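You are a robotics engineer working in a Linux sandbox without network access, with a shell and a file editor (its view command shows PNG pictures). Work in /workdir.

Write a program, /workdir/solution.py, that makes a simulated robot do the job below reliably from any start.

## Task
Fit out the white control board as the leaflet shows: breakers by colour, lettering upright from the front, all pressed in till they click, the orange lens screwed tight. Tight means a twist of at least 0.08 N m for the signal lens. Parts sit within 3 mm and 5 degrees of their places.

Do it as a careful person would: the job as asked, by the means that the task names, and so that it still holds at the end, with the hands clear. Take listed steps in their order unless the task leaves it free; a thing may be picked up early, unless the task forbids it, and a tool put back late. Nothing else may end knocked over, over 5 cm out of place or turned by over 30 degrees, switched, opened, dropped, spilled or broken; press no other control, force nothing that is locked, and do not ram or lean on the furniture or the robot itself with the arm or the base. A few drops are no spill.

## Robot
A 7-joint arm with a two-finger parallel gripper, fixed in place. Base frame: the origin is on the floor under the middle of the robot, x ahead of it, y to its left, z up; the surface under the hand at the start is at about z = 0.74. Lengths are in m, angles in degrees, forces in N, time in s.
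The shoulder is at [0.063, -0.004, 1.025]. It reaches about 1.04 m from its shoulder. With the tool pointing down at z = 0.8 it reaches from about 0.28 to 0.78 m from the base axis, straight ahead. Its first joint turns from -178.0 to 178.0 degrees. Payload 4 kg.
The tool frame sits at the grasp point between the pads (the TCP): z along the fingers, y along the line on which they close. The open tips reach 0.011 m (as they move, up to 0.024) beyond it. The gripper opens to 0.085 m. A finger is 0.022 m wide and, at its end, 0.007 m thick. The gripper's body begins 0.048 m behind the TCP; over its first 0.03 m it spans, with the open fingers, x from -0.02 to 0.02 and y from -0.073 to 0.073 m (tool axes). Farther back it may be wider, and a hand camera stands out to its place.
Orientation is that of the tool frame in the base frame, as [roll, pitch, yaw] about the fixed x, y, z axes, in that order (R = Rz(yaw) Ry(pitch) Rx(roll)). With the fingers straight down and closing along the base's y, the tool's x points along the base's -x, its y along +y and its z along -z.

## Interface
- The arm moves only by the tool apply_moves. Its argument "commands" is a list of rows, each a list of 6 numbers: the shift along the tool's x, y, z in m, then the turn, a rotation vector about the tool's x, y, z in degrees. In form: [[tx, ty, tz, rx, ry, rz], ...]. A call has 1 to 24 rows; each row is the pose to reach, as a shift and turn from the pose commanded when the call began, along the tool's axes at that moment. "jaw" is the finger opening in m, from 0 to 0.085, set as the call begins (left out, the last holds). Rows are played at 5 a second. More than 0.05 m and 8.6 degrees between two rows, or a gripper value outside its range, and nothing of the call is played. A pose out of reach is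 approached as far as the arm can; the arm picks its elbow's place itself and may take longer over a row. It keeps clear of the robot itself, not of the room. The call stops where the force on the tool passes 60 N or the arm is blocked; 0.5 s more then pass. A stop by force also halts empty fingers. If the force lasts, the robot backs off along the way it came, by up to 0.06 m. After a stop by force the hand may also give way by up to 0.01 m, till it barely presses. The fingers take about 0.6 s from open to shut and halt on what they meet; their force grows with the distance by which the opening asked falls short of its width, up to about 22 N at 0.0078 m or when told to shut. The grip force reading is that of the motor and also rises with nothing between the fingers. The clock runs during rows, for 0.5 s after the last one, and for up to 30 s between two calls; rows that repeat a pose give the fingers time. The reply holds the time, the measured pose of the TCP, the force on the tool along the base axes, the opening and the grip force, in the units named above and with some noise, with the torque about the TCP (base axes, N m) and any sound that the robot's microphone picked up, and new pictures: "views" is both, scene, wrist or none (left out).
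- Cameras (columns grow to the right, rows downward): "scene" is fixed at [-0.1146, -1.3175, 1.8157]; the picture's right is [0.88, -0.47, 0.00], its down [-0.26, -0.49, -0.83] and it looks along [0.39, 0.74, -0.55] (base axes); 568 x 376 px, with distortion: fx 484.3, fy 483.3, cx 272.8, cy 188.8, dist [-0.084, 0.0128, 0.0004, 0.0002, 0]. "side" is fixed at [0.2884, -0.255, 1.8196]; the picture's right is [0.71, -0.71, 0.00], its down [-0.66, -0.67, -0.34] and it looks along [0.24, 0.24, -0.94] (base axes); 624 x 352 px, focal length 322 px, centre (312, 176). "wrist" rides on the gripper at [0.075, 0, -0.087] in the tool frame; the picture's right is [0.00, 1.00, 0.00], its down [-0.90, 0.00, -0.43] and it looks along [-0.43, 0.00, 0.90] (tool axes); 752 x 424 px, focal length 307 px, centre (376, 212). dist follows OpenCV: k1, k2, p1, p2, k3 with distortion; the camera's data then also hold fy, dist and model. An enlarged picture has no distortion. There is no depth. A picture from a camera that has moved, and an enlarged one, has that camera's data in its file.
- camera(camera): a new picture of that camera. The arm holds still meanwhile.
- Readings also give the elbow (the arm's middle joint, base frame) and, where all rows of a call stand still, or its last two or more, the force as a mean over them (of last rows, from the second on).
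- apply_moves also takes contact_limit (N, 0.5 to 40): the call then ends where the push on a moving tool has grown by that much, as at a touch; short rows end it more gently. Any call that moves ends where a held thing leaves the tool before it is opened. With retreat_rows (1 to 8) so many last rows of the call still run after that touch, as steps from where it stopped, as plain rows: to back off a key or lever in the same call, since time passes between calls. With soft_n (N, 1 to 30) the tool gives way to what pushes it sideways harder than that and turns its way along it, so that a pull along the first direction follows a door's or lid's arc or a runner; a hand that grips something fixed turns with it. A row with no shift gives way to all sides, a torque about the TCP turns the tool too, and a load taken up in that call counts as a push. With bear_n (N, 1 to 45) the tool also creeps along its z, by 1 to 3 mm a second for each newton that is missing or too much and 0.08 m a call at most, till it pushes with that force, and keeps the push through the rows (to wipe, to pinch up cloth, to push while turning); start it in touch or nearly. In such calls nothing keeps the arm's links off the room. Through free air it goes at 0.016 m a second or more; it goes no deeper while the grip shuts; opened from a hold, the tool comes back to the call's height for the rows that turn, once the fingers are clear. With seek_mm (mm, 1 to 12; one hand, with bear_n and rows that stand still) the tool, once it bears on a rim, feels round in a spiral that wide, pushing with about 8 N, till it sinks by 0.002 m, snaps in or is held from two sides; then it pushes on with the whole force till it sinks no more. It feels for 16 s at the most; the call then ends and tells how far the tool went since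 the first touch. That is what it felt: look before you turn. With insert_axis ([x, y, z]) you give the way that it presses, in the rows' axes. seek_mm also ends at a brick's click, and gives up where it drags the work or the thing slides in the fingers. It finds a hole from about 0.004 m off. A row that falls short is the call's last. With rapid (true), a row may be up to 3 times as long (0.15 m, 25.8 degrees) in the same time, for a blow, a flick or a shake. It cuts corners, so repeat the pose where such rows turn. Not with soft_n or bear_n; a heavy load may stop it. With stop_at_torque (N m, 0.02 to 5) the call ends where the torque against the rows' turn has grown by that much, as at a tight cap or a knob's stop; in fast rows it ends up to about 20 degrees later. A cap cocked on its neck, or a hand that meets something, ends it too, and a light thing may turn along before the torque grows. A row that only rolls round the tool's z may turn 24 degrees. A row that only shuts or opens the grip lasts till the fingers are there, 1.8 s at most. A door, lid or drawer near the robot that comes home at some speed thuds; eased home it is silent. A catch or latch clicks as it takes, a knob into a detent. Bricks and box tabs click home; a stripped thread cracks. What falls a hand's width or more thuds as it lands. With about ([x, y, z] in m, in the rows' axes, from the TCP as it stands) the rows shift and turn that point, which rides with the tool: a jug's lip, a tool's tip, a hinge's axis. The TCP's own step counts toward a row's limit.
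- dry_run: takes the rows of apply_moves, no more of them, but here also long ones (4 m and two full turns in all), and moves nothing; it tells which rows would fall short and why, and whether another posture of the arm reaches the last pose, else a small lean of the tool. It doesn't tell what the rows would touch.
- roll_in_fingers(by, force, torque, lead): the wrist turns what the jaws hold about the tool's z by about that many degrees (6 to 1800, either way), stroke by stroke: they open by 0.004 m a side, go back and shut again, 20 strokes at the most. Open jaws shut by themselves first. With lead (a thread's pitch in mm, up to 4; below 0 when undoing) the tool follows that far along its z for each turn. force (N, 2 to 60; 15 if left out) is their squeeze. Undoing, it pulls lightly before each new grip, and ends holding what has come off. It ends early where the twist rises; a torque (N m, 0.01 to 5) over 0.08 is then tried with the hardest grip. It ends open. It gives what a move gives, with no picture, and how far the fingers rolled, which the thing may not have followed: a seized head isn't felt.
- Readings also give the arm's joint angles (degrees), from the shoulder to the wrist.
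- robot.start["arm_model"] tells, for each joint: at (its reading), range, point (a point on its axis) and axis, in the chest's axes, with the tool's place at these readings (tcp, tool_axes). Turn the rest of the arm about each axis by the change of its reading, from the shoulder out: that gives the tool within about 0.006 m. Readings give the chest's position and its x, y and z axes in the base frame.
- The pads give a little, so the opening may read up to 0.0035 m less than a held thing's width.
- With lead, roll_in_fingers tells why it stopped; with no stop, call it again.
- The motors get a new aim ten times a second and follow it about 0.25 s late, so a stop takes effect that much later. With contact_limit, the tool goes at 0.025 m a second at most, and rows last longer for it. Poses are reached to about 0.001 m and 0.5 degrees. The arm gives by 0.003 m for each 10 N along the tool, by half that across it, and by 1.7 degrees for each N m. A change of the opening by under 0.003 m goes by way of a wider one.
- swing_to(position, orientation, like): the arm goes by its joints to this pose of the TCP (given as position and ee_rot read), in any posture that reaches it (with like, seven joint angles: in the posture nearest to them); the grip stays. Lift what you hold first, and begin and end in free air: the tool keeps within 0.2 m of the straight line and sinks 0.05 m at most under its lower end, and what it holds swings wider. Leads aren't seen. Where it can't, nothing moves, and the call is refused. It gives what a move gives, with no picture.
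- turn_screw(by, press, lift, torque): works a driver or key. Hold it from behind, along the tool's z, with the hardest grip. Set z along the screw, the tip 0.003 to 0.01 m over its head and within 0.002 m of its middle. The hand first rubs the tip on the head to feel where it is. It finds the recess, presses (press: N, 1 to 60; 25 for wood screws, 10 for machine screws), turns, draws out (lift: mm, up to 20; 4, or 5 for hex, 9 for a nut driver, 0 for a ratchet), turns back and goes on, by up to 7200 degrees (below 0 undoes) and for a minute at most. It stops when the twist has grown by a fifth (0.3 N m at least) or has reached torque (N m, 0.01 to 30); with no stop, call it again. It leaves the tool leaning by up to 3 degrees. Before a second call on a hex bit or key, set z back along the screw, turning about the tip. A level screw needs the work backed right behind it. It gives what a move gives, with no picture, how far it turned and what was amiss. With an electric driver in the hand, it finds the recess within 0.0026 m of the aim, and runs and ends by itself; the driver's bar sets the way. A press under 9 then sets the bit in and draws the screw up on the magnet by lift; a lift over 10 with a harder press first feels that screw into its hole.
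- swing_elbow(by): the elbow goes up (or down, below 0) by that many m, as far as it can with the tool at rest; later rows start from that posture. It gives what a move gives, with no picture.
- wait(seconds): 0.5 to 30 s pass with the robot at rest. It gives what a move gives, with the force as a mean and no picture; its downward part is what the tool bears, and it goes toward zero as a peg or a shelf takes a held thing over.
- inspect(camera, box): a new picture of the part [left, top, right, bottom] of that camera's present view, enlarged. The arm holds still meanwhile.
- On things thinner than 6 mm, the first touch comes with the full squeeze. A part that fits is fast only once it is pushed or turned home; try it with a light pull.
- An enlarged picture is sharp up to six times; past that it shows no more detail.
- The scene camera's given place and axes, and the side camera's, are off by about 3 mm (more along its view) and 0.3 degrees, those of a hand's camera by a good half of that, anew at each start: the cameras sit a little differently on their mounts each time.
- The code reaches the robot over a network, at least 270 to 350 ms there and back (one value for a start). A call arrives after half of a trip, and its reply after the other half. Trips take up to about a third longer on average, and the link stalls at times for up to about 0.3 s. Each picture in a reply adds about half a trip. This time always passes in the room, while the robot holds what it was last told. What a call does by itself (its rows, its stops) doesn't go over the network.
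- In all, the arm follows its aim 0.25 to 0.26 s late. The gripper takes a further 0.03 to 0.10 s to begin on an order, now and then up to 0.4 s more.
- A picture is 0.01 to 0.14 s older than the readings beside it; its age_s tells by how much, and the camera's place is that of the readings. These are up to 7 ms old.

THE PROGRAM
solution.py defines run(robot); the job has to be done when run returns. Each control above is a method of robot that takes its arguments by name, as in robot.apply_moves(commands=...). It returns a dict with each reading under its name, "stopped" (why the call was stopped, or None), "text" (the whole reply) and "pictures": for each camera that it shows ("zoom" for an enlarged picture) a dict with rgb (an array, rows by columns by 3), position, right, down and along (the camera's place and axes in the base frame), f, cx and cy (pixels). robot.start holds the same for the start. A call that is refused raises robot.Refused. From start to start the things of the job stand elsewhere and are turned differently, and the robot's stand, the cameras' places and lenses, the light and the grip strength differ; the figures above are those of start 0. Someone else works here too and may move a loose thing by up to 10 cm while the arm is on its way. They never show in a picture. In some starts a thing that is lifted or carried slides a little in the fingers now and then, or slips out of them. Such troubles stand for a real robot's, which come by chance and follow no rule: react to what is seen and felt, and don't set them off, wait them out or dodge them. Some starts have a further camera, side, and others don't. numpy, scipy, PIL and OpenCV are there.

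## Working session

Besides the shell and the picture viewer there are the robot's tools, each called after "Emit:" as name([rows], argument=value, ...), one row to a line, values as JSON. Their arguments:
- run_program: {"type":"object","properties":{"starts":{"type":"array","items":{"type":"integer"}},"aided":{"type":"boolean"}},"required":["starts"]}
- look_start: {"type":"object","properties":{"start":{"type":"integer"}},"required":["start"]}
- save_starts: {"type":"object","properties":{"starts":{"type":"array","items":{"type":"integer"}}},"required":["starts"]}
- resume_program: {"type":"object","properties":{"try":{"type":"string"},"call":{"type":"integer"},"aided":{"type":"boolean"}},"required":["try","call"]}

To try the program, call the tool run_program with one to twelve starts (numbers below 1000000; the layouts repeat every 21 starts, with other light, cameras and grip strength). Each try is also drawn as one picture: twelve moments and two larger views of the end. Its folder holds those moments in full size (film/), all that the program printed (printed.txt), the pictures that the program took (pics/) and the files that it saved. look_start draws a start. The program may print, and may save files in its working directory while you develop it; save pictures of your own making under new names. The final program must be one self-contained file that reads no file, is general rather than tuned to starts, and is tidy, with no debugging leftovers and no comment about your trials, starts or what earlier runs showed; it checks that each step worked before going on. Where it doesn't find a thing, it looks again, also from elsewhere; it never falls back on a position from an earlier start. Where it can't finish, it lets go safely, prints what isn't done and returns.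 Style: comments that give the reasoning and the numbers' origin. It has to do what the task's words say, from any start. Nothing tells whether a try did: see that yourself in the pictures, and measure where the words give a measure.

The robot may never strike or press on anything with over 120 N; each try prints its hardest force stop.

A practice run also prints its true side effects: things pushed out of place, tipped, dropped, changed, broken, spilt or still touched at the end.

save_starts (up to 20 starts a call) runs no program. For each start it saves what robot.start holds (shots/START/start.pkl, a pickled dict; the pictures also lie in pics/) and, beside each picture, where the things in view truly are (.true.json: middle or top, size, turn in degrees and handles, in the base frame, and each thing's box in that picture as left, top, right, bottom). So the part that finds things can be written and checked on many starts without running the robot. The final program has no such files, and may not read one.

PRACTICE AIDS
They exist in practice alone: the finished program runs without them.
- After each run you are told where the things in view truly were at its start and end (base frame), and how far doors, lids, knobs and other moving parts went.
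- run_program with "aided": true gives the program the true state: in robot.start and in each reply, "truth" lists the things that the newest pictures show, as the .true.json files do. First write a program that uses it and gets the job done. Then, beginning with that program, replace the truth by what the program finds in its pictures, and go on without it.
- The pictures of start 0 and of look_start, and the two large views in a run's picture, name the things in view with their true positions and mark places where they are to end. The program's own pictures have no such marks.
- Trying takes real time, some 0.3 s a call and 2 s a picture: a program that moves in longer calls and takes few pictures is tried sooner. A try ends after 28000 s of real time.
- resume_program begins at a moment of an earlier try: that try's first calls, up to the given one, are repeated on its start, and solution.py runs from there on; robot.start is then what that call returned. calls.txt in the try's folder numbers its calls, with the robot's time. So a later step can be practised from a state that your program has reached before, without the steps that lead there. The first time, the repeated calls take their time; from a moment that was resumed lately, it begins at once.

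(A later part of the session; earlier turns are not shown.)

```bash
cd /workdir && cat src/a_base.py src/e_parts.py
```

```text
"""Fit out the control board as its leaflet shows.

The hand camera finds the board and the loose parts by fitting models of them
to its pictures. Each part is then gripped, measured again in the fingers, set
into its place and pressed till it clicks; the lens is screwed on instead.

Lengths are in mm and angles in degrees; only the Arm class talks metres.
A pose is a 4 x 4 matrix, and most helpers also take a stack of them.
"""
import itertools

import cv2
import numpy as np
from scipy.spatial.transform import Rotation

EX, EY, EZ = np.eye(3)


class Trouble(Exception):
    """A step did not work; the message says what was seen or felt."""


# ---------------------------------------------------------------- geometry

def turn(vector):
    """Rotation matrix of a rotation vector in degrees."""
    vector = np.array(vector, float)
    flat = Rotation.from_rotvec(vector.reshape(-1, 3), degrees=True)
    return flat.as_matrix().reshape(vector.shape[:-1] + (3, 3))


def turn_vector(R):
    return Rotation.from_matrix(np.array(R)).as_rotvec(degrees=True)


def about(axis, angle):
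    return turn(np.asarray(angle, float)[..., None] * axis)


def pose(R=np.eye(3), p=np.zeros(3)):
    R, p = np.asarray(R, float), np.asarray(p, float)
    T = np.zeros(np.broadcast_shapes(R.shape[:-2], p.shape[:-1]) + (4, 4))
    T[..., :3, :3], T[..., :3, 3], T[..., 3, 3] = R, p, 1
    return T


def inverse(T):
    R = np.swapaxes(T[..., :3, :3], -1, -2)
    return pose(R, -(R @ T[..., :3, 3:])[..., 0])


def place(T, points):
    """Points of a frame, seen from outside it."""
    return points @ np.swapaxes(T[..., :3, :3], -1, -2) + T[..., None, :3, 3]


def shifted(T, by):
    return pose(T[..., :3, :3], T[..., :3, 3] + by)


def turned(T, R, pivot):
    """T turned by R (outer axes) about a point."""
    arm = (T[..., :3, 3] - pivot)[..., None]
    return pose(R @ T[..., :3, :3], pivot + (R @ arm)[..., 0])


def length(v):
    return np.linalg.norm(v, axis=-1)


def unit(v):
    return v / np.maximum(length(v), 1e-9)[..., None]


def angle_between(a, b):
    return np.degrees(np.arctan2(length(np.cross(a, b)), np.sum(a * b, -1)))


def swing(a, b):
    """Rotation vector of the shortest turn from direction a to direction b."""
    return unit(np.cross(a, b)) * angle_between(a, b)[..., None]


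def difference(A, B):
    """How far two poses are apart, in mm and in degrees."""
    return (length(A[:3, 3] - B[:3, 3]),
            length(turn_vector(A[:3, :3].T @ B[:3, :3])))


def wrap(angle):
    return (angle + 180) % 360 - 180


def bearing(v):
    return np.degrees(np.arctan2(v[1], v[0]))


def nudged(T, step):
    """T shifted, and turned about its own origin, both along the outer axes."""
    return pose(turn(step[3:]) @ T[:3, :3], T[:3, 3] + step[:3])


def nearest_on(path, T):
    """The pose on a path of rows that lies nearest to T."""
    starts, legs = path[:-1, :3, 3], np.diff(path[:, :3, 3], axis=0)
    t = np.clip(np.sum((T[:3, 3] - starts) * legs, 1) / (length(legs) ** 2 + 1e-9), 0, 1)
    points = starts + legs * t[:, None]
    row = length(points - T[:3, 3]).argmin()
    return pose(path[row + 1, :3, :3], points[row])


# --------------------------------------------------------------------- arm

# Link lengths as the arm model at the start gives them.
SHOULDER = np.array([60.0, 0.0, 1025.0])
UPPER_ARM, FOREARM, WRIST_TO_TCP = 420.8, 314.3, 309.5
# The stated 0.78 m with the tool down puts the wrist 725 mm from the shoulder;
# a little is kept in hand for corrections.
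REACH = 717.0
# Joints 6 and 7 end at 117 and 175 degrees.
BEND_LIMIT, ROLL_LIMIT = 108.0, 165.0
# A wrist that comes straight or bends upward may flip over, and is then stuck.
LEAST_DROOP = 12.0
TOOL_DOWN = np.diag([-1.0, 1.0, -1.0])
# The leaflet, the tallest thing, ends at z = 1010, and a swing may sink by 50 mm.
SAFE_HEIGHT = 1120.0
# Just under the 50 mm and 8.6 degrees that a row may take.
ROW_MM, ROW_DEG, ROWS_A_CALL = 47.0, 8.2, 24


def tool_down(yaw, pitch=0.0):
    """Fingers down; a positive pitch tips them away from the camera's side."""
    return about(EZ, yaw) @ about(EY, -pitch) @ TOOL_DOWN


def wrist_of(T):
    return T[..., :3, 3] - WRIST_TO_TCP * T[..., :3, 2] - SHOULDER


def wrist_joints(T):
    """Joints 6 and 7 for a tool pose, with the elbow straight up, and the part
    of that bend which is downward rather than to the side."""
    wrist = wrist_of(T)
    span = np.clip(length(wrist), 200, UPPER_ARM + FOREARM - 0.1)
    ahead = unit(wrist)
    up = unit(EZ - ahead * ahead[..., 2:])
    along = (span ** 2 + UPPER_ARM ** 2 - FOREARM ** 2) / (2 * span)
    rise = np.sqrt(UPPER_ARM ** 2 - along ** 2)
    forearm = unit(ahead * (span - along)[..., None] - up * rise[..., None])
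    hinge = np.cross(T[..., :3, 2], forearm)
    roll = np.arctan2(-np.sum(hinge * T[..., :3, 0], -1),
                      np.sum(hinge * T[..., :3, 1], -1))
    bend = angle_between(forearm, T[..., :3, 2])
    return bend, np.degrees(roll), bend * np.sum(unit(hinge) * np.cross(ahead, up), -1)


def reachable(T, slack=0.0):
    bend, roll, droop = wrist_joints(T)
    return ((length(wrist_of(T)) <= REACH + slack) & (np.abs(roll) <= ROLL_LIMIT + slack)
            & (bend <= BEND_LIMIT + slack) & (droop >= LEAST_DROOP - slack))


def within_reach(T):
    """T drawn towards the shoulder, at its height, till the arm reaches it."""
    wrist = wrist_of(T)
    room = np.sqrt(np.maximum(REACH ** 2 - wrist[..., 2] ** 2, 0))
    level = wrist * [1, 1, 0]
    return shifted(T, -unit(level) * np.maximum(length(level) - room, 0)[..., None])


def lean_and_yaw(T):
    lean = swing(-EZ, T[:3, 2])
    upright = turn(-lean) @ T[:3, :3] @ TOOL_DOWN
    return lean, bearing(upright[:, 0])


def line(A, B, roll=None, step=ROW_MM):
    """Row poses from A to B. Given joint 7 at A, the hand yaws the way round
    that keeps that joint furthest from its ends; otherwise the short way."""
    (lean_a, yaw_a), (lean_b, yaw_b) = lean_and_yaw(A), lean_and_yaw(B)
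    shift, tip = B[:3, 3] - A[:3, 3], lean_b - lean_a
    short = wrap(yaw_b - yaw_a)

    def rows(yaw):
        # Lean and yaw partly add up, by the sine of half the lean.
        mix = np.sin(np.radians(max(length(lean_a), length(lean_b))) / 2)
        sweep = np.sqrt(tip @ tip + yaw ** 2 + 2 * mix * length(tip) * abs(yaw))
        count = int(np.ceil(max(length(shift) / step, sweep / ROW_DEG, 1e-6)))
        t = np.arange(1, count + 1) / count
        R = turn(lean_a + tip * t[:, None]) @ about(EZ, yaw_a + yaw * t) @ TOOL_DOWN
        return pose(R, A[:3, 3] + shift * t[:, None])

    if roll is None:
        return rows(short)
    ways = [rows(short), rows(short - np.copysign(360, short))]
    return min(ways, key=lambda way: abs(roll_after(way, roll)))


def roll_after(path, roll):
    """Joint 7 at the end of a path that begins with it at roll."""
    return np.unwrap(np.r_[roll, wrist_joints(path)[1]], period=360)[-1]


class Arm:
    """The robot's calls, in mm and in base-frame poses.

    Rows count from the commanded pose, which no reading gives, so it is carried
    along here as the aim."""

    def __init__(self, robot):
        self.robot = robot
        self.sounds = []
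        self.note(robot.start)
        self.aim = self.pose

    def note(self, reply):
        self.reply = reply
        R = Rotation.from_euler('xyz', reply['ee_rot'], degrees=True).as_matrix()
        self.pose = pose(R, 1000 * np.array(reply['position']))
        self.opening = 1000 * reply['opening']
        self.force = np.array(reply.get('mean force', reply['force']))
        self.roll = reply['joint angles'][6]
        self.stopped = reply.get('stopped') or next((key for key in reply if 'out of reach' in key), None)
        if reply.get('heard'):
            self.sounds.append(str(reply['heard']))

    def heard(self, sound):
        return any(sound in entry for entry in self.sounds)

    def play(self, path, hold=0, jaw=None, picture=False, **options):
        """Play poses as rows. Returns why the robot stopped early, or None."""
        path = list(path) + [path[-1]] * hold
        if jaw is not None:
            options['jaw'] = float(np.clip(jaw, 0, 85)) / 1000
        while path:
            chunk, path = np.array(path[:ROWS_A_CALL]), path[ROWS_A_CALL:]
            steps = inverse(self.aim) @ chunk
            rows = np.c_[steps[:, :3, 3] / 1000, turn_vector(steps[:, :3, :3])]
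            views = 'wrist' if picture and not path else 'none'
            self.note(self.robot.apply_moves(commands=rows.tolist(), views=views, **options))
            if self.stopped:
                on_line = "on the row's line" in self.stopped
                self.aim = nearest_on(np.r_[self.aim[None], chunk], self.pose) if on_line else self.pose
                break
            self.aim = chunk[-1]
        return self.stopped

    def move(self, goal, step=ROW_MM, **options):
        return self.play(line(self.aim, goal, step=step), **options)

    def set_jaw(self, opening):
        return self.play([self.aim], jaw=opening)

    def take_bearing(self):
        """Friction leaves the tool up to 1.5 mm off the commanded pose, by much the
        same as long as it keeps its direction. Counting the next rows from where it
        truly is takes that error out."""
        self.aim = self.pose

    def swing_to(self, goal):
        """Go by the joints, into the elbow-up posture that the plans assume."""
        bend, roll, _ = wrist_joints(goal)
        self.note(self.robot.swing_to(
            position=(goal[:3, 3] / 1000).tolist(),
            orientation=Rotation.from_matrix(goal[:3, :3]).as_euler('xyz', degrees=True).tolist(),
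            like=[float(bearing(wrist_of(goal))), 20, 0, 70, 0, float(bend), float(roll)]))
        self.aim = self.pose

    def twisted(self):
        """How far joint 7 is from where the plans assume it. The elbow drifts sideways
        as the hand turns and takes that joint along; a flipped wrist adds a half turn."""
        return abs(wrap(self.roll - wrist_joints(self.pose)[1]))

    def raise_elbow(self):
        if self.twisted() > 15:
            self.note(self.robot.swing_elbow(by=0.3))
            self.aim = self.pose

    def unwind(self):
        """Rise over everything and swing into a plain posture there."""
        self.move(within_reach(shifted(self.aim, max(SAFE_HEIGHT - self.aim[2, 3], 0) * EZ)))
        ahead = unit(self.pose[:3, 3] * [1, 1, 0])
        self.swing_to(pose(tool_down(bearing(-ahead)), 480 * ahead + SAFE_HEIGHT * EZ))


# --------------------------------------------------------- the loose parts

# The 24 ways to lay a box on one of its faces with its edges along the axes.
BOX_TURNS = np.round(Rotation.create_group('O').as_matrix())
# Upright, on a long side, on an end, and the same three turned over.
SIDES = turn([(0, 0, 0), (90, 0, 0), (0, 90, 0), (180, 0, 0), (-90, 0, 0), (0, -90, 0)])
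# A breaker's body is nearly square, so its blade might be on any of the other edges.
BLADE_TURNS = pose(about(EY, [90, 180, 270]))
# A pose that reaches into a fixture loses up to this much merit. Holders and
# slots count as solid, so a breaker that stands properly in one gets it back.
MOST_CLASH = 0.8


def evidence(model, poses, scenes):
    """For each pose: how much better the pictures are explained with the part
    there than without it, and how well its colours fit (0 to 1).
    A scene is a view with the surfaces that it would show without the part."""
    poses = poses.astype(np.float32)
    spots = np.c_[model.spots, np.ones(len(model.spots), np.float32)].T
    gain, fitting, seen = np.zeros((3, len(poses)))
    colours = np.where(poses[:, 2, 2:3] > 0.6, model.spot_colours, IN_SHADE[model.spot_colours])
    for view, labels in scenes:
        p = ((view.matrix.astype(np.float32) @ poses).reshape(-1, 4) @ spots).reshape(len(poses), 3, -1)
        depth = np.maximum(p[:, 2], 1)
        u, v = (p[:, 0] / depth + 0.5).astype(np.int32), (p[:, 1] / depth + 0.5).astype(np.int32)
        inside = (u > 0) & (u < view.size[0]) & (v > 0) & (v < view.size[1])
        index = np.where(inside, v * view.size[0] + u, 0)
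        eye = place(inverse(poses), view.eye[None])[:, 0].astype(np.float32)
        facing = (eye @ model.normals.T - np.sum(model.spots * model.normals, 1)) / length(eye)[:, None]
        label, code = labels.ravel()[index], view.codes.ravel()[index]
        in_sight = model.in_sight[(eye @ SIGHT_LINES.T).argmax(1)]
        weight = np.maximum(facing, 0) * model.weights * in_sight * (inside & (label != HIDDEN))
        fit = LIKELIHOOD[colours, code]
        # The scenery counts a little less, so that a wrong colour always costs.
        better = fit - 0.7 * LIKELIHOOD[label, code]
        # The black fittings may well stand in front of the part.
        better = np.where(label == COLOUR['black'], np.maximum(better, -1), better)
        gain += np.sum(weight * better, 1)
        fitting += np.sum(weight * (fit > -3), 1)
        seen += weight.sum(1)
    return gain, fitting / np.maximum(seen, 1)


def climb(poses, score, rng, steps, axes=np.eye(3)):
    """Random search from many poses at once, with steps of about the given six
    sizes along the axes. Each keeps its best variant, the steps shrink, and the
    worse half drops out."""
    values = score(poses)
    for count, scale in ((16, 1.0), (8, 0.6), (4, 0.35), (2, 0.18)):
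        order = np.argsort(-values)[:count]
        poses, values = poses[order], values[order]
        for _ in range(np.count_nonzero(steps) // 2 + 1):
            moves = rng.normal(size=(len(poses), 200 // count, 6)) * scale * steps
            moves *= rng.random(moves.shape) < 0.6
            tried = pose(turn(moves[..., 3:] @ axes.T) @ poses[:, None, :3, :3],
                         poses[:, None, :3, 3] + moves[..., :3] @ axes.T)
            marks = score(tried.reshape(-1, 4, 4)).reshape(len(poses), -1)
            rows, best = np.arange(len(poses)), marks.argmax(1)
            gains = marks[rows, best] > values
            poses[gains], values[gains] = tried[rows, best][gains], marks[rows, best][gains]
    return poses[values.argmax()], values.max()


def firm(*sigmas):
    """Information matrix of a pose known to these three mm and three degrees."""
    return np.diag(1 / np.array(sigmas, float) ** 2)


def refine(model, prior, firmness, views, blockers, reaches=(4, 3, 2, 1.5, 1, 1)):
    """Fit a pose to the edges in the views, sought within the given reaches (mm).
    Returns the pose and the share of outline points that lie on an edge."""
    T = prior
    agreeing = np.zeros(0)
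    for reach in reaches:
        away = np.r_[T[:3, 3] - prior[:3, 3], turn_vector(T[:3, :3] @ prior[:3, :3].T)]
        normal, pull, agreeing = firmness.copy(), -firmness @ away, np.zeros(0)
        for view in views:
            points, slope, offset, weight, agrees = edge_terms(view, model.pieces, T, reach, blockers, 2)
            J = motion_columns(points, slope, T[:3, 3])
            normal += 0.2 * (J.T * weight) @ J
< truncated lines 366-392 >
... 50))
        self.fixed = (table + Boxes.round(FIXTURES)).at(board) + leaflet
        self.rng = np.random.default_rng(0)

    def loose(self):
        return [part for part in self.parts if not part.seat]

    def framed(self):
        return [part for part in self.parts if part.seat and part.seat.kind == 'frame']

    def obstacles(self, *but):
        return sum((part.boxes() for part in self.parts if part not in but), self.fixed)

    def floor(self, points):
        """Height of the flat surface under each point."""
        local = place(inverse(self.board), points)
        level = np.full(points.shape[:-1], TABLE_TOP)
        for piece in (WOOD, PLATE, LANDMARKS[-1]):
            over = np.all(np.abs(local[..., :2] - piece.centre[:2]) < piece.half[:2], -1)
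            level[over] = piece.centre[2] + piece.half[2]
        # The top of a seated box carries what has come down on it.
        for part in self.framed():
            top = part.seat.pose[2, 3] + part.model.top
            over = np.all(np.abs(local[..., :2] - part.seat.pose[:2, 3]) < part.model.half[1::-1], -1)
            level[over & (local[..., 2] > top - 8)] = top
        return level + self.board[2, 3]

    def headroom(self, model, poses):
        """How far a part in each pose is above resting on something flat."""
        feet = model.cloud[::3] if model.is_round else np.vstack(model.boxes.corners())
        points = place(poses, feet)
        return (points[..., 2] - self.floor(points)).min(-1)

    def scenes(self, views, but=None):
        """The views, each with the pixels of the known parts marked as hidden. Where
        a seated box shows a colour that isn't its own, something may lie on it."""
        scenes = []
        parts, framed = [part for part in self.parts if part is not but], self.framed()
        for view in views:
            labels, own = view.scenery.copy(), np.full_like(view.scenery, HIDDEN)
            for part in sorted(parts, key=lambda part: (part not in framed, -length(part.centre - view.eye))):
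                model = part.model
                for cloud in ([1.1 * model.cloud] if model.is_round
                              else [CORNERS * (model.half + 1), model.pieces[-1].cloud]):
                    view.fill(labels, place(part.pose, cloud), HIDDEN)
                    view.fill(own, place(part.pose, cloud), HIDDEN)
                for piece in model.pieces if part in framed else ():
                    view.fill(own, place(part.pose, piece.cloud), piece.colour)
            strange = (LIKELIHOOD[own, view.codes] < -3.5) & (view.scenery != HIDDEN)
            scenes.append((view, np.where(strange, own, labels)))
        return scenes

    @staticmethod
    def best_views(views, point, count):
        """The nearest views that show a point."""
        showing = [view for view in views if view.shows(view.project(point)[0], 6)]
        return sorted(showing, key=lambda view: view.project(point)[1] / view.f)[:count]

    def blobs(self, colour, views):
        """Patches of a colour that nothing known explains: (view, pixel, point)."""
        found = []
        for view, labels in self.scenes(views):
            fit = LIKELIHOOD[colour][view.codes]
            mask = (fit > -2.5) & (fit > LIKELIHOOD[labels, view.codes] + 1.5) & (labels < HIDDEN)
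            _, _, stats, middles = cv2.connectedComponentsWithStats(mask.astype(np.uint8))
            for area, uv in zip(stats[1:, cv2.CC_STAT_AREA], middles[1:]):
                point = view.on_level(uv, self.board[2, 3] + 10)
                scale = view.project(point)[1] / view.f
                # Half a dot of a controller is the least that is worth a try.
                least = 12 if colour == COLOUR['red'] else 60
                if area >= 4 and area * scale ** 2 > least:
                    found.append((area / scale, view, uv, point))
        return [entry[1:] for entry in sorted(found, key=lambda entry: -entry[0])]

    def rest(self, model, poses, eye):
        """The poses slid along the line of sight till they touch the bench."""
        for _ in range(2):
            sight = poses[..., :3, 3] - eye
            poses = shifted(poses, sight * (self.headroom(model, poses) / -sight[..., 2])[..., None])
        return poses

    def guesses(self, model, colour, view, uv, count=1500):
        """Poses at any turn in which some spot of that colour falls on the pixel."""
        rng = self.rng
        upright = rng.random(count) < (0.3 if model in BREAKERS else 0.7)
        laid = np.where(upright[:, None, None], np.eye(3), BOX_TURNS[rng.integers(24, size=count)])
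        tips = rng.normal(size=(count, 3)) * [1, 1, 0] * rng.choice([0, 8, 25], (count, 1))
        R = turn(tips) @ about(EZ, rng.uniform(0, 360, count)) @ laid
        spots = model.spots[model.spot_colours == colour]
        arm = (R @ spots[rng.integers(len(spots), size=count), :, None])[..., 0]
        levels = self.board[2, 3] + rng.choice([10, 10, 35], count)
        return self.rest(model, pose(R, view.on_level(uv, levels) - arm), view.eye)

    def scorer(self, model, scenes):
        area = model.weights.sum() / 4 * len(scenes)

        def score(poses):
            gap = self.headroom(model, poses)
            # Nothing sinks into the bench, little rests above it, and few
            # parts end up on their heads.
            doubt = (0.1 * np.maximum(-gap - 2, 0) + 0.02 * np.maximum(gap - 2, 0)
                     + 0.4 * (poses[:, 2, 2] < (-0.5 if model in BREAKERS or model.is_round else 0.5)))
            return evidence(model, poses, scenes)[0] / area - doubt
        return score

    def tilted(self, model, T, eye):
        """Stances at the tilt of T: with the lowest corner on the bench and, if
        it seems too high for that, lying on something else."""
        loose = firm(5, 5, 5, 8, 8, 8)
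        corners = model.boxes.at(T).corners().reshape(-1, 3)
        lowest = corners[(corners[:, 2] - self.floor(corners)).argmin()]
        touch = motion_columns(lowest[None], EZ[None], T[:3, 3])
        return ([(self.rest(model, T, eye), loose + touch.T @ touch, 0.0)]
                + [(T, loose, -0.15)] * bool(self.headroom(model, T) > 3))

    def flat(self, model, T, eye):
        """The stance on the face of T that is most nearly down. The lens can't
        stay tilted and seldom lies, though its outline hardly shows either."""
        axis = np.abs(T[2, :3]).argmax()
        level = turned(T, turn(swing(T[:3, axis] * np.sign(T[2, axis]), EZ)), T[:3, 3])
        return (self.rest(model, level, eye), firm(5, 5, 0.3, 0.2, 0.2, 8),
                0.6 if model.is_round and axis == 2 else 0.25)

    def wedged(self, model, T):
        """The stance of a breaker that leans in a holder or slot, if T is near one."""
        feet = place(np.r_[T[None], self.board @ BREAKER_SPOTS], model.foot * EZ[None])[:, 0]
        shifts = feet[1:] - feet[0]
        shift = shifts[length(shifts).argmin()]
        pivot = motion_columns(np.tile(feet[0], (3, 1)), np.eye(3), T[:3, 3])
        near = model in BREAKERS and length(shift) < 10 and T[2, 2] > 0.8
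        return [(shifted(T, shift + 0.5 * EZ), firm(9, 9, 9, 8, 8, 2) + pivot.T @ pivot, MOST_CLASH)] * bool(near)

    def stances(self, model, poses, score, eye):
        """Ways in which the part may rest, found from some rough poses, as
        (pose, firmness, credit). The less freedom, the more credit."""
        loose, _ = climb(poses, score, self.rng, np.array([4, 4, 4, 12, 12, 12]))
        # A box has nearly the same outline when turned over, so try that too.
        flips = self.rest(model, loose @ pose(BOX_TURNS), eye)
        loose, best = climb(np.r_[loose[None], flips], score, self.rng, np.array([2, 2, 2, 6, 6, 6]))
        found = self.tilted(model, loose, eye) + self.tilted(model, poses[score(poses).argmax()], eye)
        yaws = about(EZ, np.arange(0, 360, 7.5))
        for side in SIDES[:1 if model.is_round else 4 if len(model.twins) > 1 else None]:
            flats = self.rest(model, pose(yaws @ side, loose[:3, 3]), eye)
            if side[2, 2] > 0.5 or score(flats).max() > best - 1:
                found.append(self.flat(model, climb(flats, score, self.rng, np.array([3, 3, 0, 0, 0, 6]))[0], eye))
        if model.is_round:
            # Only its outline tells which way a lying lens points.
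            found += [self.flat(model, T, eye) for T in pose(yaws[::4] @ SIDES[1], loose[:3, 3])]
        centres = np.array([stance[0][:3, 3] for stance in found])
        for spot in self.board @ BREAKER_SPOTS if model in BREAKERS else ():
            if length(centres - spot[:3, 3]).min() < 12:
                found.append((spot, firm(0.4, 0.4, 0.3, 0.5, 0.5, 1), 0.45 + MOST_CLASH))
        return found

    def fit(self, model, poses, views, but=None):
        """The best fit that can be reached from some rough poses:
        (merit, part), or None if it doesn't look like such a part."""
        scenes, eye = self.scenes(views, but), views[0].eye
        score, obstacles, solid = self.scorer(model, scenes), self.obstacles(but), self.obstacles(*self.loose())

        def judge(rough, firmness, credit):
            T, share = refine(model, rough, firmness, views, obstacles.near(rough[:3, 3], 90))
            depth = -solid.clearance(model.boxes, T[None])[0]
            credit -= np.clip(0.2 * (depth - 1.5), 0, MOST_CLASH)
            # A part that the hand has set down most likely still lies that way up.
            as_left = but and not but.views and ((but.pose @ model.twins)[:, 2, :3] @ T[2, :3]).max() > 0.9
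            return score(T[None])[0] + 2 * share + credit + 0.5 * bool(as_left), share, T, firmness, credit

        def best():
            return max(results, key=lambda result: result[0])

        results = [judge(*stance) for stance in self.stances(model, poses, score, eye)]
        sharpest = max(results, key=lambda result: result[1])[2]
        results += [judge(*stance) for stance in [self.flat(model, sharpest, eye)] + self.wedged(model, sharpest)]
        merit, share, T, _, _ = best()
        if 0.25 < share < 0.65 and merit > 1:
            # A poor outline often means that the tilt is wrong.
            rocked = T @ pose(turn([(a, 0, 0) for a in (-30, -12, 12, 30)] + [(0, -12, 0), (0, 12, 0)]))
            results += [judge(*self.tilted(model, rough, eye)[0]) for rough in rocked]
        if model in BREAKERS:
            _, _, T, firmness, credit = best()
            results += [judge(rough, firmness, credit) for rough in T @ BLADE_TURNS]
        merit, share, T, _, _ = best()
        colours = evidence(model, T[None], scenes)[1][0]
        return (merit, Part(model, T, views)) if share > 0.4 and colours > 0.5 else None

    def missing(self, model):
        return (sum(seat.model is model for seat in SEATS)
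                - sum(part.model is model for part in self.parts))

    def search(self, model, views, colour=None):
        """Add parts of this kind that the views show and that aren't known yet."""
        colour = model.key if colour is None else colour
        while self.missing(model):
            tried, fits = [], []
            for view, uv, point in self.blobs(colour, views):
                claimed = any(length(point - part.centre) < length(model.half) for _, part in fits)
                if claimed or any(length(point - other) < 15 for other in tried) or len(tried) > 11:
                    continue
                tried.append(point)
                result = self.fit(model, self.guesses(model, colour, view, uv),
                                  self.best_views(views, point, 3) or [view])
                # True parts reach 2 and more; shadows and fittings stay near 1.
                fits += [result] if result and result[0] > 1.3 else []
            taken = []
            for _, part in sorted(fits, key=lambda result: -result[0]):
                apart = all(length(part.centre - other.centre) > 2.5 * model.half.min() for other in taken)
                if apart and self.missing(model):
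                    taken.append(part)
                    self.parts.append(part)
            if not taken:
                return

    def agreement(self, part, T, view):
        """How well one view bears out a part in a pose, or None if too little shows.
        Colours and outline together give about 3 if it is there, and less than
        0 if it is gone; the black controllers give 1.5."""
        blockers = self.obstacles(part).near(T[:3, 3], 90)
        points = place(T, part.model.spots[part.model.normals @ T[2, :3] > 0.3])
        if np.mean(view.shows(view.project(points)[0]) & ~blockers.hide(view.eye, points, 0.5)) < 0.5:
            return None
        _, share = refine(part.model, T, firm(0.7, 0.7, 0.7, 1, 1, 1), [view], blockers, (1.5, 1))
        return min(self.scorer(part.model, self.scenes([view], part))(T[None])[0], 6 * share - 0.8) + 2 * share

    def refit(self, part, view):
        """Fit a part again with a new view. The earlier views help with the depth,
        unless the new one contradicts them. False if it isn't there."""
        found = []
        for views, credit in (([view] + part.views[:2], 0.6), ([view], 0.0))[not part.views:]:
            result = self.fit(part.model, part.pose[None], views, part)
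            mark = result and self.agreement(part, result[1].pose, view)
            if mark and mark > 0.7:
                found.append((mark + credit, result[1]))
        if found:
            best = max(found, key=lambda entry: entry[0])[1]
            part.pose, part.views = best.pose, best.views
        return bool(found)

    def review(self, view, but=None, near=None):
        """Follow up loose parts that are no longer quite where they were seen,
        and any that are close to a place of trouble."""
        for part in self.loose():
            if part is but or length(part.centre - view.eye) > 450:
                continue
            mark = self.agreement(part, part.pose, view)
            troubled = near is not None and length((part.centre - near)[:2]) < 50
            if mark is not None and (mark < 1 or troubled) and not self.refit(part, view) and mark < 0:
                self.parts.remove(part)

    def sitting_in(self, seat):
        """The loose part that is in a seat, but perhaps not yet home; or None."""
        for part in self.loose():
            homes = self.board @ seat.pose @ seat.model.twins
            off = part.centre - homes[0, :3, 3]
            if (part.model is seat.model and length(off[:2]) < 4 and off[2] < 12
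                    and min(difference(part.pose, home)[1] for home in homes) < (25 if part.model.is_round else 12)):
                return part
        return None

    def search_all(self, views):
        for model in KINDS:
            self.search(model, views)


# Big parts first, since their ports and the lens share the breakers' colours.
KINDS = (COMPUTER, RADIO, REGULATOR, LENS, CONTROLLER) + BREAKERS
```

```bash
cd /workdir && cat src/h_job.py src/d_board.py
```

```text
# ------------------------------------------------------------------ the job

# Where the camera sits in the tool's frame, as stated.
CAMERA = np.array([75.0, 0.0, -87.0])
# Camera places in the board's frame, with the hand's yaw and pitch. Together they
# cover the table, and the hand's half turn among them calibrates the mount.
SURVEY = [((28, 320, 360), -90, -20), ((28, 80, 340), -90, -15), ((-12, 0, 330), -180, -12),
          ((28, -80, 340), -270, -15), ((28, -320, 360), -270, -20)]
CLOSER = [((x, y, 250), -180, -15) for x, ys in ((-150, (-400, -150, 150, 400)), (100, (400, 200, -200, -400)))
          for y in ys]


def lookout(eye, yaw, pitch):
    """The tool's pose that puts the camera at eye; a pitch of -25 looks plumb."""
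    R = tool_down(yaw, pitch)
    return within_reach(pose(R, eye - R @ CAMERA))


def lookouts(board, spots):
    return [lookout(place(board, np.array([eye]))[0], yaw, pitch) for eye, yaw, pitch in spots]


class Job:
    def __init__(self, robot):
        self.arm, self.hand, self.world = Arm(robot), None, None
        # A refused call, or a picture that defeats the arithmetic, is trouble like any other.
        self.troubles = (Trouble, robot.Refused, ArithmeticError, LookupError, ValueError, cv2.error)
        # Where the part in work was last, and how many of each kind no search has found.
        self.last_seen, self.lost = None, dict.fromkeys(KINDS, 0)

    def find_board(self):
        """From high up, then from five nearer places: the board, the mount, the parts."""
        arm = self.arm

        def view():
            return View(arm.reply['pictures']['wrist'], arm.pose, arm.opening, mount)

        arm.move(within_reach(shifted(arm.aim, max(SAFE_HEIGHT - arm.aim[2, 3], 0) * EZ)), jaw=85)
        for x, y in ((620, 0), (560, 250), (560, -250), (480, 0)):
            arm.swing_to(lookout(np.array([x, y, 1270]), -180, -25))
            arm.play([arm.aim], hold=1, picture=True)
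            picture = arm.reply['pictures']['wrist']
            mount = pose(p=camera_axes(picture).T @ (1000 * np.array(picture['position']) - arm.pose[:3, 3]))
            views = [view()]
            match, board = spot_board(views[0])
            if match > 0.55:
                break
        else:
            raise Trouble('the board is not in sight')
        tint = views[0].settle(board, Boxes(), None)
        for goal in lookouts(board, SURVEY):
            if arm.play(within_reach(line(arm.aim, goal, arm.roll)), hold=2, picture=True):
                raise Trouble(arm.stopped)
            arm.take_bearing()
            views.append(view())
            views[-1].settle(board, Boxes(), tint)
        board, mount, share = calibrate(views, board, mount)
        if share < 0.25:
            raise Trouble("the board's edges are not where they should be")
        leaflet = find_leaflet(views, board)
        for each in views:
            each.settle(board, leaflet, tint)
        self.world = World(board, leaflet)
        self.hand = Hand(arm, self.world, mount, tint)
        self.world.search_all(views)

    def unfound(self):
        return [model for model in KINDS if self.world.missing(model) > self.lost[model]]

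    def looks(self, goals):
        """The view from each of these tool poses that the hand gets to."""
        for goal in goals:
            try:
                yield self.hand.look_from(goal)
            except Trouble as trouble:
                print('  no look from there:', trouble)

    def look_round(self, near=None, everywhere=False):
        """Look at the place of some trouble, and on till no part is missing: over
        the whole table, then closer."""
        world, views, goals = self.world, [], []
        if near is not None:
            goals = [lookout(np.r_[near[:2] + shift, world.board[2, 3] + 260], bearing(-near) + yaw, -20)
                     for shift, yaw in (((-40, -70), 40), ((-40, 70), -40), ((-20, 0), 0))]
        # Two views settle a pose much better than one.
        least = len(goals) + len(SURVEY) if everywhere else 2
        for view in self.looks(goals + lookouts(world.board, SURVEY + CLOSER)):
            views.append(view)
            world.review(view, near=near if len(views) < 3 else None)
            if len(views) > 1:
                world.search_all(views[-3:])
            # A part that lies on its side or face shows only its body's colour.
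            for model in self.unfound() if len(views) > 2 else ():
                if model.pieces[0].colour != model.key:
                    world.search(model, views[-3:], model.pieces[0].colour)
            if len(views) >= least and not self.unfound():
                break
        self.lost = {model: world.missing(model) for model in KINDS}

    def out_of_grasp(self, seat):
        """With no grip to be had, look again the first time; from then on, shift
        what lies in the seat, or else the part itself."""
        hand, world = self.hand, self.world
        parts = (hand.planner.touching(seat.model, world.board @ seat.pose)
                 + [part for part in world.loose() if part.model is seat.model])
        self.last_seen = parts[0].centre
        if hand.planner.caution > 1:
            print('  sliding the %s' % parts[0].model.name)
            hand.slide(parts[0])
        return Trouble('no grip reaches it')

    def approach(self, seat):
        """Plan a move and look at its part from the stand-off, till the two agree."""
        hand, world = self.hand, self.world
        for _ in range(5):
            move = hand.planner.next_move(seat)
            if not move:
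                raise self.out_of_grasp(seat)
            part, self.last_seen = move.part, move.part.centre
            try:
                view = hand.look_from(move.tool @ pose(p=-STAND_OFF * EZ))
            except Trouble:
                hand.planner.misses.append((move.tool, 9))
                raise
            world.review(view, but=part)
            if not world.refit(part, view):
                world.parts.remove(part)
                raise Trouble('the %s is not where it was' % part.model.name)
            world.search_all([view])
            move = hand.planner.adjust(move)
            if move:
                return move
        raise Trouble('the plan does not settle')

    def carry(self, move):
        """Pick a part and leave it in the move's seat, fast if it is one of the leaflet's."""
        hand, part, seat = self.hand, move.part, move.seat
        print('%s%s' % (seat, '' if seat in SEATS else ', on the way'))
        hand.pick(move)
        part.stops += 1
        if seat.kind == 'socket':
            hand.set_on_socket(seat)
            self.fasten(part, seat)
            return
        clicked = hand.set_down(seat) if seat.kind == 'bench' else hand.insert(seat)
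        hand.leave(self.world.board @ seat.pose)
        if seat in SEATS and clicked and not self.arm.heard('pop'):
            part.seat = seat
        elif seat in SEATS:
            self.fasten(part, seat)

    def fasten(self, part, seat):
        """Screw or press home a part that sits in its seat."""
        hand, world = self.hand, self.world
        self.last_seen = (world.board @ seat.pose)[:3, 3]
        if seat.kind != 'socket':
            part.pressed = True
            if not hand.press(part):
                raise Trouble('it did not click')
        else:
            try:
                hand.screw(seat, part)
            finally:
                # Once on its thread, the lens must not be lifted, whatever has happened.
                hand.let_go()
                hand.rise()
                world.parts += [part] * (part not in world.parts)
                part.pose = world.board @ seat.pose
        part.pose, part.views, part.seat = world.board @ seat.pose, [], seat

    def recover(self):
        """After trouble: empty the hand safely and bring it clear."""
        hand = self.hand
        if hand.part and self.arm.opening > hand.width - 4.5:
            hand.put_back()
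            self.last_seen = self.world.parts[-1].centre
            return
        if hand.part:
            self.last_seen = hand.held()[:3, 3]
            hand.let_go()
        hand.rise()

    def is_filled(self, seat):
        return self.world is not None and any(part.seat is seat for part in self.world.parts)

    def fill(self, seat):
        """Work at one seat till it is done. Going on without it would break the order,
        so it is given up only after twelve troubles, or far more moves than any
        regrip and clearing of neighbours takes."""
        world, planner, troubles, near = self.world, self.hand.planner, 0, None
        for _ in range(28):
            if self.is_filled(seat) or troubles == 12:
                break
            try:
                self.arm.raise_elbow()
                if near is not None or self.unfound():
                    self.look_round(near, everywhere=troubles % 3 == 2)
                near = None
                if not any(part.model is seat.model for part in world.loose()):
                    print('  no %s is to be seen' % seat.model.name)
                    break
                part = world.sitting_in(seat)
                if part and not part.pressed:
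                    self.fasten(part, seat)
                else:
                    self.carry(self.approach(seat))
            except self.troubles as trouble:
                print('  trouble:', trouble)
                troubles += 1
                planner.caution = min(1 + 0.4 * troubles, 3)
                self.recover()
                near = self.last_seen
        planner.caution, planner.misses = 1.0, []

    def inspect(self):
        """Look at the board from three sides. A part that no view bears out counts
        as missing, and is looked for again."""
        world = self.world
        views = list(self.looks(lookouts(world.board, SURVEY[1:4])))
        for part in [part for part in world.parts if part.seat]:
            marks = [mark for mark in (world.agreement(part, part.pose, view) for view in views) if mark is not None]
            if marks and max(marks) < 0:
                print('  the %s is not in its place' % part.model.name)
                world.parts.remove(part)

    def work(self):
        """The leaflet's steps in their order; what is then still open, once more."""
        self.find_board()
        for _ in range(2):
            self.lost = dict.fromkeys(KINDS, 0)
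            for seat in SEATS:
                self.fill(seat)
            self.inspect()
            if all(self.is_filled(seat) for seat in SEATS):
                return


def run(robot):
    job = Job(robot)
    try:
        job.work()
    except job.troubles as trouble:
        print('Stopped:', trouble)
        if job.hand:
            job.recover()
    undone = [seat for seat in SEATS if not job.is_filled(seat)]
    for seat in undone:
        print('Not done:', seat)
    if not undone:
        print('All %d parts are in.' % len(SEATS))


# --------------------------------------------------------------- the board

def spot_board(view):
    """The board's rough pose, by matching a drawing of it at every turn against
    the picture laid flat on the plate's level. Also returns the correlation."""
    cell, reach = 4.0, 232
    xs, ys = np.arange(150, 1150, cell), np.arange(-750, 750, cell)
    grid = np.stack(np.broadcast_arrays(xs[:, None], ys, PLATE_Z + 3), -1)
    uv = view.project(grid)[0]
    # Blue sets the plate apart from the wood better than brightness does.
    flat = view.sample(cv2.GaussianBlur(view.rgb[..., 2].astype(np.float32), (0, 0), 1.2), uv)
    seen = view.shows(uv)
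    flat[~seen] = np.median(flat[seen])
    best = (-1.0, None)
    for yaw in np.arange(-180, 180, 4.0):
        drawing = np.full((4 * reach // 2 + 4,) * 2, 0.45, np.float32)
        for piece in [PLATE] + LANDMARKS + FITTINGS[-3:-2]:
            corners = ((piece.cloud - PLATE.centre) @ about(EZ, yaw).T)[:, 1::-1] + reach + 2
            cv2.fillConvexPoly(drawing, np.round(corners[hull(corners)]).astype(np.int32),
                               1.0 if piece is PLATE else 0.25)
        drawing = cv2.resize(drawing, None, fx=1 / cell, fy=1 / cell, interpolation=cv2.INTER_AREA)
        _, score, _, (col, row) = cv2.minMaxLoc(
            cv2.matchTemplate(flat, cv2.GaussianBlur(drawing, (0, 0), 0.8), cv2.TM_CCOEFF_NORMED))
        if score > best[0]:
            middle = np.array([xs[row] + reach, ys[col] + reach, PLATE_Z])
            best = (score, pose(about(EZ, yaw), middle) @ pose(p=PLATE.centre * [-1, -1, 0]))
    return best


def calibrate(views, board, mount):
    """Fit the board's pose and the camera's mount together to the board's
    edges. Turning the hand between views is what tells the two apart.
    Also returns the share of edge points that agree."""
    # Priors: the stated error of the mount; the board lies level on the table.
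    firmness = 1 / np.array([50, 50, 1, 0.01, 0.01, 10, 3, 3, 3, 0.3, 0.3, 0.3]) ** 2
    total = np.zeros(12)
    total[2] = board[2, 3] - PLATE_Z
    for reach in (10, 8, 6, 4, 3, 2, 2, 1.5, 1.5, 1.5):
        normal, pull, shares = np.diag(firmness), -firmness * total, []
        for view in views:
            view.remount(mount)
            points, slope, offset, weight, agrees = edge_terms(view, LANDMARKS, board, reach, Boxes(), 6)
            of_camera = -motion_columns(points, slope, view.eye).reshape(-1, 2, 3) @ view.anchor[:3, :3]
            J = np.c_[motion_columns(points, slope, board[:3, 3]), of_camera.reshape(-1, 6)]
            # Neighbouring points share their errors; a tenth of them count.
            normal += 0.1 * (J.T * weight) @ J
            pull += 0.1 * (J.T * weight) @ offset
            shares += list(agrees)
        step = np.linalg.solve(normal, pull)
        total += step
        board, mount = nudged(board, step[:6]), nudged(mount, step[6:])
    for view in views:
        view.remount(mount)
    return board, mount, np.mean(shares) if shares else 0.0


def find_leaflet(views, board):
    """The leaflet as boxes. The card is 420 mm wide and leans back by 31 degrees
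    from a line 215 mm behind the power block; how far to the side it stands is
    read from the steps in brightness at its two edges."""
    card = pose(about(EY, 31), (215, 0, TABLE_TOP))
    shifts, heights = np.arange(-90, 91, 2.0), np.arange(10, 170, 8.0)
    steps = np.zeros(len(shifts))
    for view, side in itertools.product(views, (-1, 1)):
        bright = []
        for half_width in (206, 214):
            points = np.stack(np.broadcast_arrays(0, shifts[:, None] + side * half_width, heights), -1)
            uv = view.project(place(board @ card, points))[0]
            bright.append(np.where(view.shows(uv), view.sample(view.image, uv).mean(-1), np.nan))
        steps += np.clip(np.nan_to_num(bright[0] - bright[1]), -0.3, 0.3).sum(1)
    middle = shifts[steps.argmax()]
    return Boxes([card @ pose(p=(2, middle, 165)), pose(p=(315, middle, TABLE_TOP))],
                 [(8, 215, 165), (95, 215, 6)]).at(board)
```

```bash
cd /workdir && sed -n 78,118p src/e_parts.py; cat dev/b4.sh; cat dev/b4.py; cat dev/tr.sh
```

```text
        normal, pull, agreeing = firmness.copy(), -firmness @ away, np.zeros(0)
        for view in views:
            points, slope, offset, weight, agrees = edge_terms(view, model.pieces, T, reach, blockers, 2)
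            J = motion_columns(points, slope, T[:3, 3])
            normal += 0.2 * (J.T * weight) @ J
            pull += 0.2 * (J.T * weight) @ offset
            agreeing = np.r_[agreeing, agrees]
        T = nudged(T, np.linalg.solve(normal, pull))
    return T, (np.mean(agreeing > 0.3) if len(agreeing) > 12 else 0.0)


class Part:
    def __init__(self, model, T, views):
        self.model, self.pose, self.views = model, T, views
        # The seat that it is fast in, how often it has been set down, and whether
        # pressing it has been tried.
        self.seat, self.stops, self.pressed = None, 0, False

    def boxes(self):
        return self.model.boxes.at(self.pose)

    @property
    def centre(self):
        return self.pose[:3, 3]


class World:
    """What is known of the bench: the board, the leaflet and the parts."""

    def __init__(self, board, leaflet):
        self.board, self.leaflet, self.parts = board, leaflet, []
        table = Boxes(pose(p=(0, 0, TABLE_TOP - 50)), (900, 900, 50))
        self.fixed = (table + Boxes.round(FIXTURES)).at(board) + leaflet
        self.rng = np.random.default_rng(0)

    def loose(self):
        return [part for part in self.parts if not part.seat]

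    def framed(self):
        return [part for part in self.parts if part.seat and part.seat.kind == 'frame']

cd /workdir/dev; export OMP_NUM_THREADS=1; L=($(cd ../runs; ls -d $@)); n=$(( (${#L[@]}+1)/2 )); (python b4.py ${L[@]:0:n} >/tmp/a.txt 2>&1 & python b4.py ${L[@]:n} >/tmp/b.txt 2>&1; wait); cat /tmp/a.txt /tmp/b.txt > /tmp/b4.txt; wc -l < /tmp/b4.txt; grep -E "${P:-BAD|NONE|Error}" /tmp/b4.txt | cut -c1-150
"""replay of look_round from world marks: usage b4.py rundir..."""
from ds import *
def isp(t): return any(short(m.name)==short(t['name']) for m in KINDS)
def world_at(R,m):
    W=World(R.board,R.leaf)
    for k,T,s in m[1]:
        p=Part(KINDS[k],T,[]); p.seat=SEATS[s] if s>=0 else None; W.parts.append(p)
    return W
def cases(name):
    R=Run(name)
    for c,call in enumerate(R.C):
        for m in call[3]:
            if m[0]=='world' and len(m[1])<16:
                idx=[i for i in R.pics if i>c and R.C[i][2]['opening']>0.083][:4]
                yield R,c,world_at(R,m),[R.view(i) for i in idx],m[2]
if __name__=='__main__':
  for name in sys.argv[1:]:
    for R,c,W,V,near in cases(name):
        old=list(W.parts); log=[]; f=W.fit; TR=[t for v in V for t in v.truth if isp(t)]; want=[m for m in KINDS if W.missing(m)]
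        def fit(*a,**k):
            r=f(*a,**k)
            if r and len(a)<4: log.append((round(r[0],1),int(length(errs(r[1],TR)[1])),round(W.last[1],2)))
            return r
        W.fit=fit; t0=time.time()
        for k in range(1,len(V)+1):
            if k>1: W.search_all(V[:k][-3:])
            for model in want:
                if k>2 and model.pieces[0].colour!=model.key: W.search(model,V[:k][-3:],model.pieces[0].colour)
            if not any(W.missing(m) for m in KINDS): break
        s='NONE' if any(W.missing(m) for m in KINDS) else ''
        for p in W.parts[len(old):]:
            t,e,dy,dt=errs(p,TR); s+=' tilt%d e%.1f y%.0f t%.0f v%d %s'%(t['tilt'] if t else -1,length(e),dy,dt,len(p.views),'BAD'*int(length(e)>4 or abs(dt)>10 or abs(dy)>8))
        print(name[-2:],c,*[short(m.name) for m in want],s,'k%d %.0fs'%(k,time.time()-t0),' '.join('%.1f/%d/%.2f'%l for l in log[:5]),flush=True)
#!/bin/bash
# tr.sh start from to : dev log lines for call range
d=$(ls -d /workdir/runs/*_start$1 | tail -1)
awk -v a=$2 -v b=$3 '{n=substr($1,2)+0; if(n>=a&&n<=b) print}' $d/dev.txt | sed 's/stopped in row/row/; s/the force on the tool/F/; s/  */ /g; s/\[ /[/g; s/ \]/]/g' | cut -c1-${4:-190}
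```

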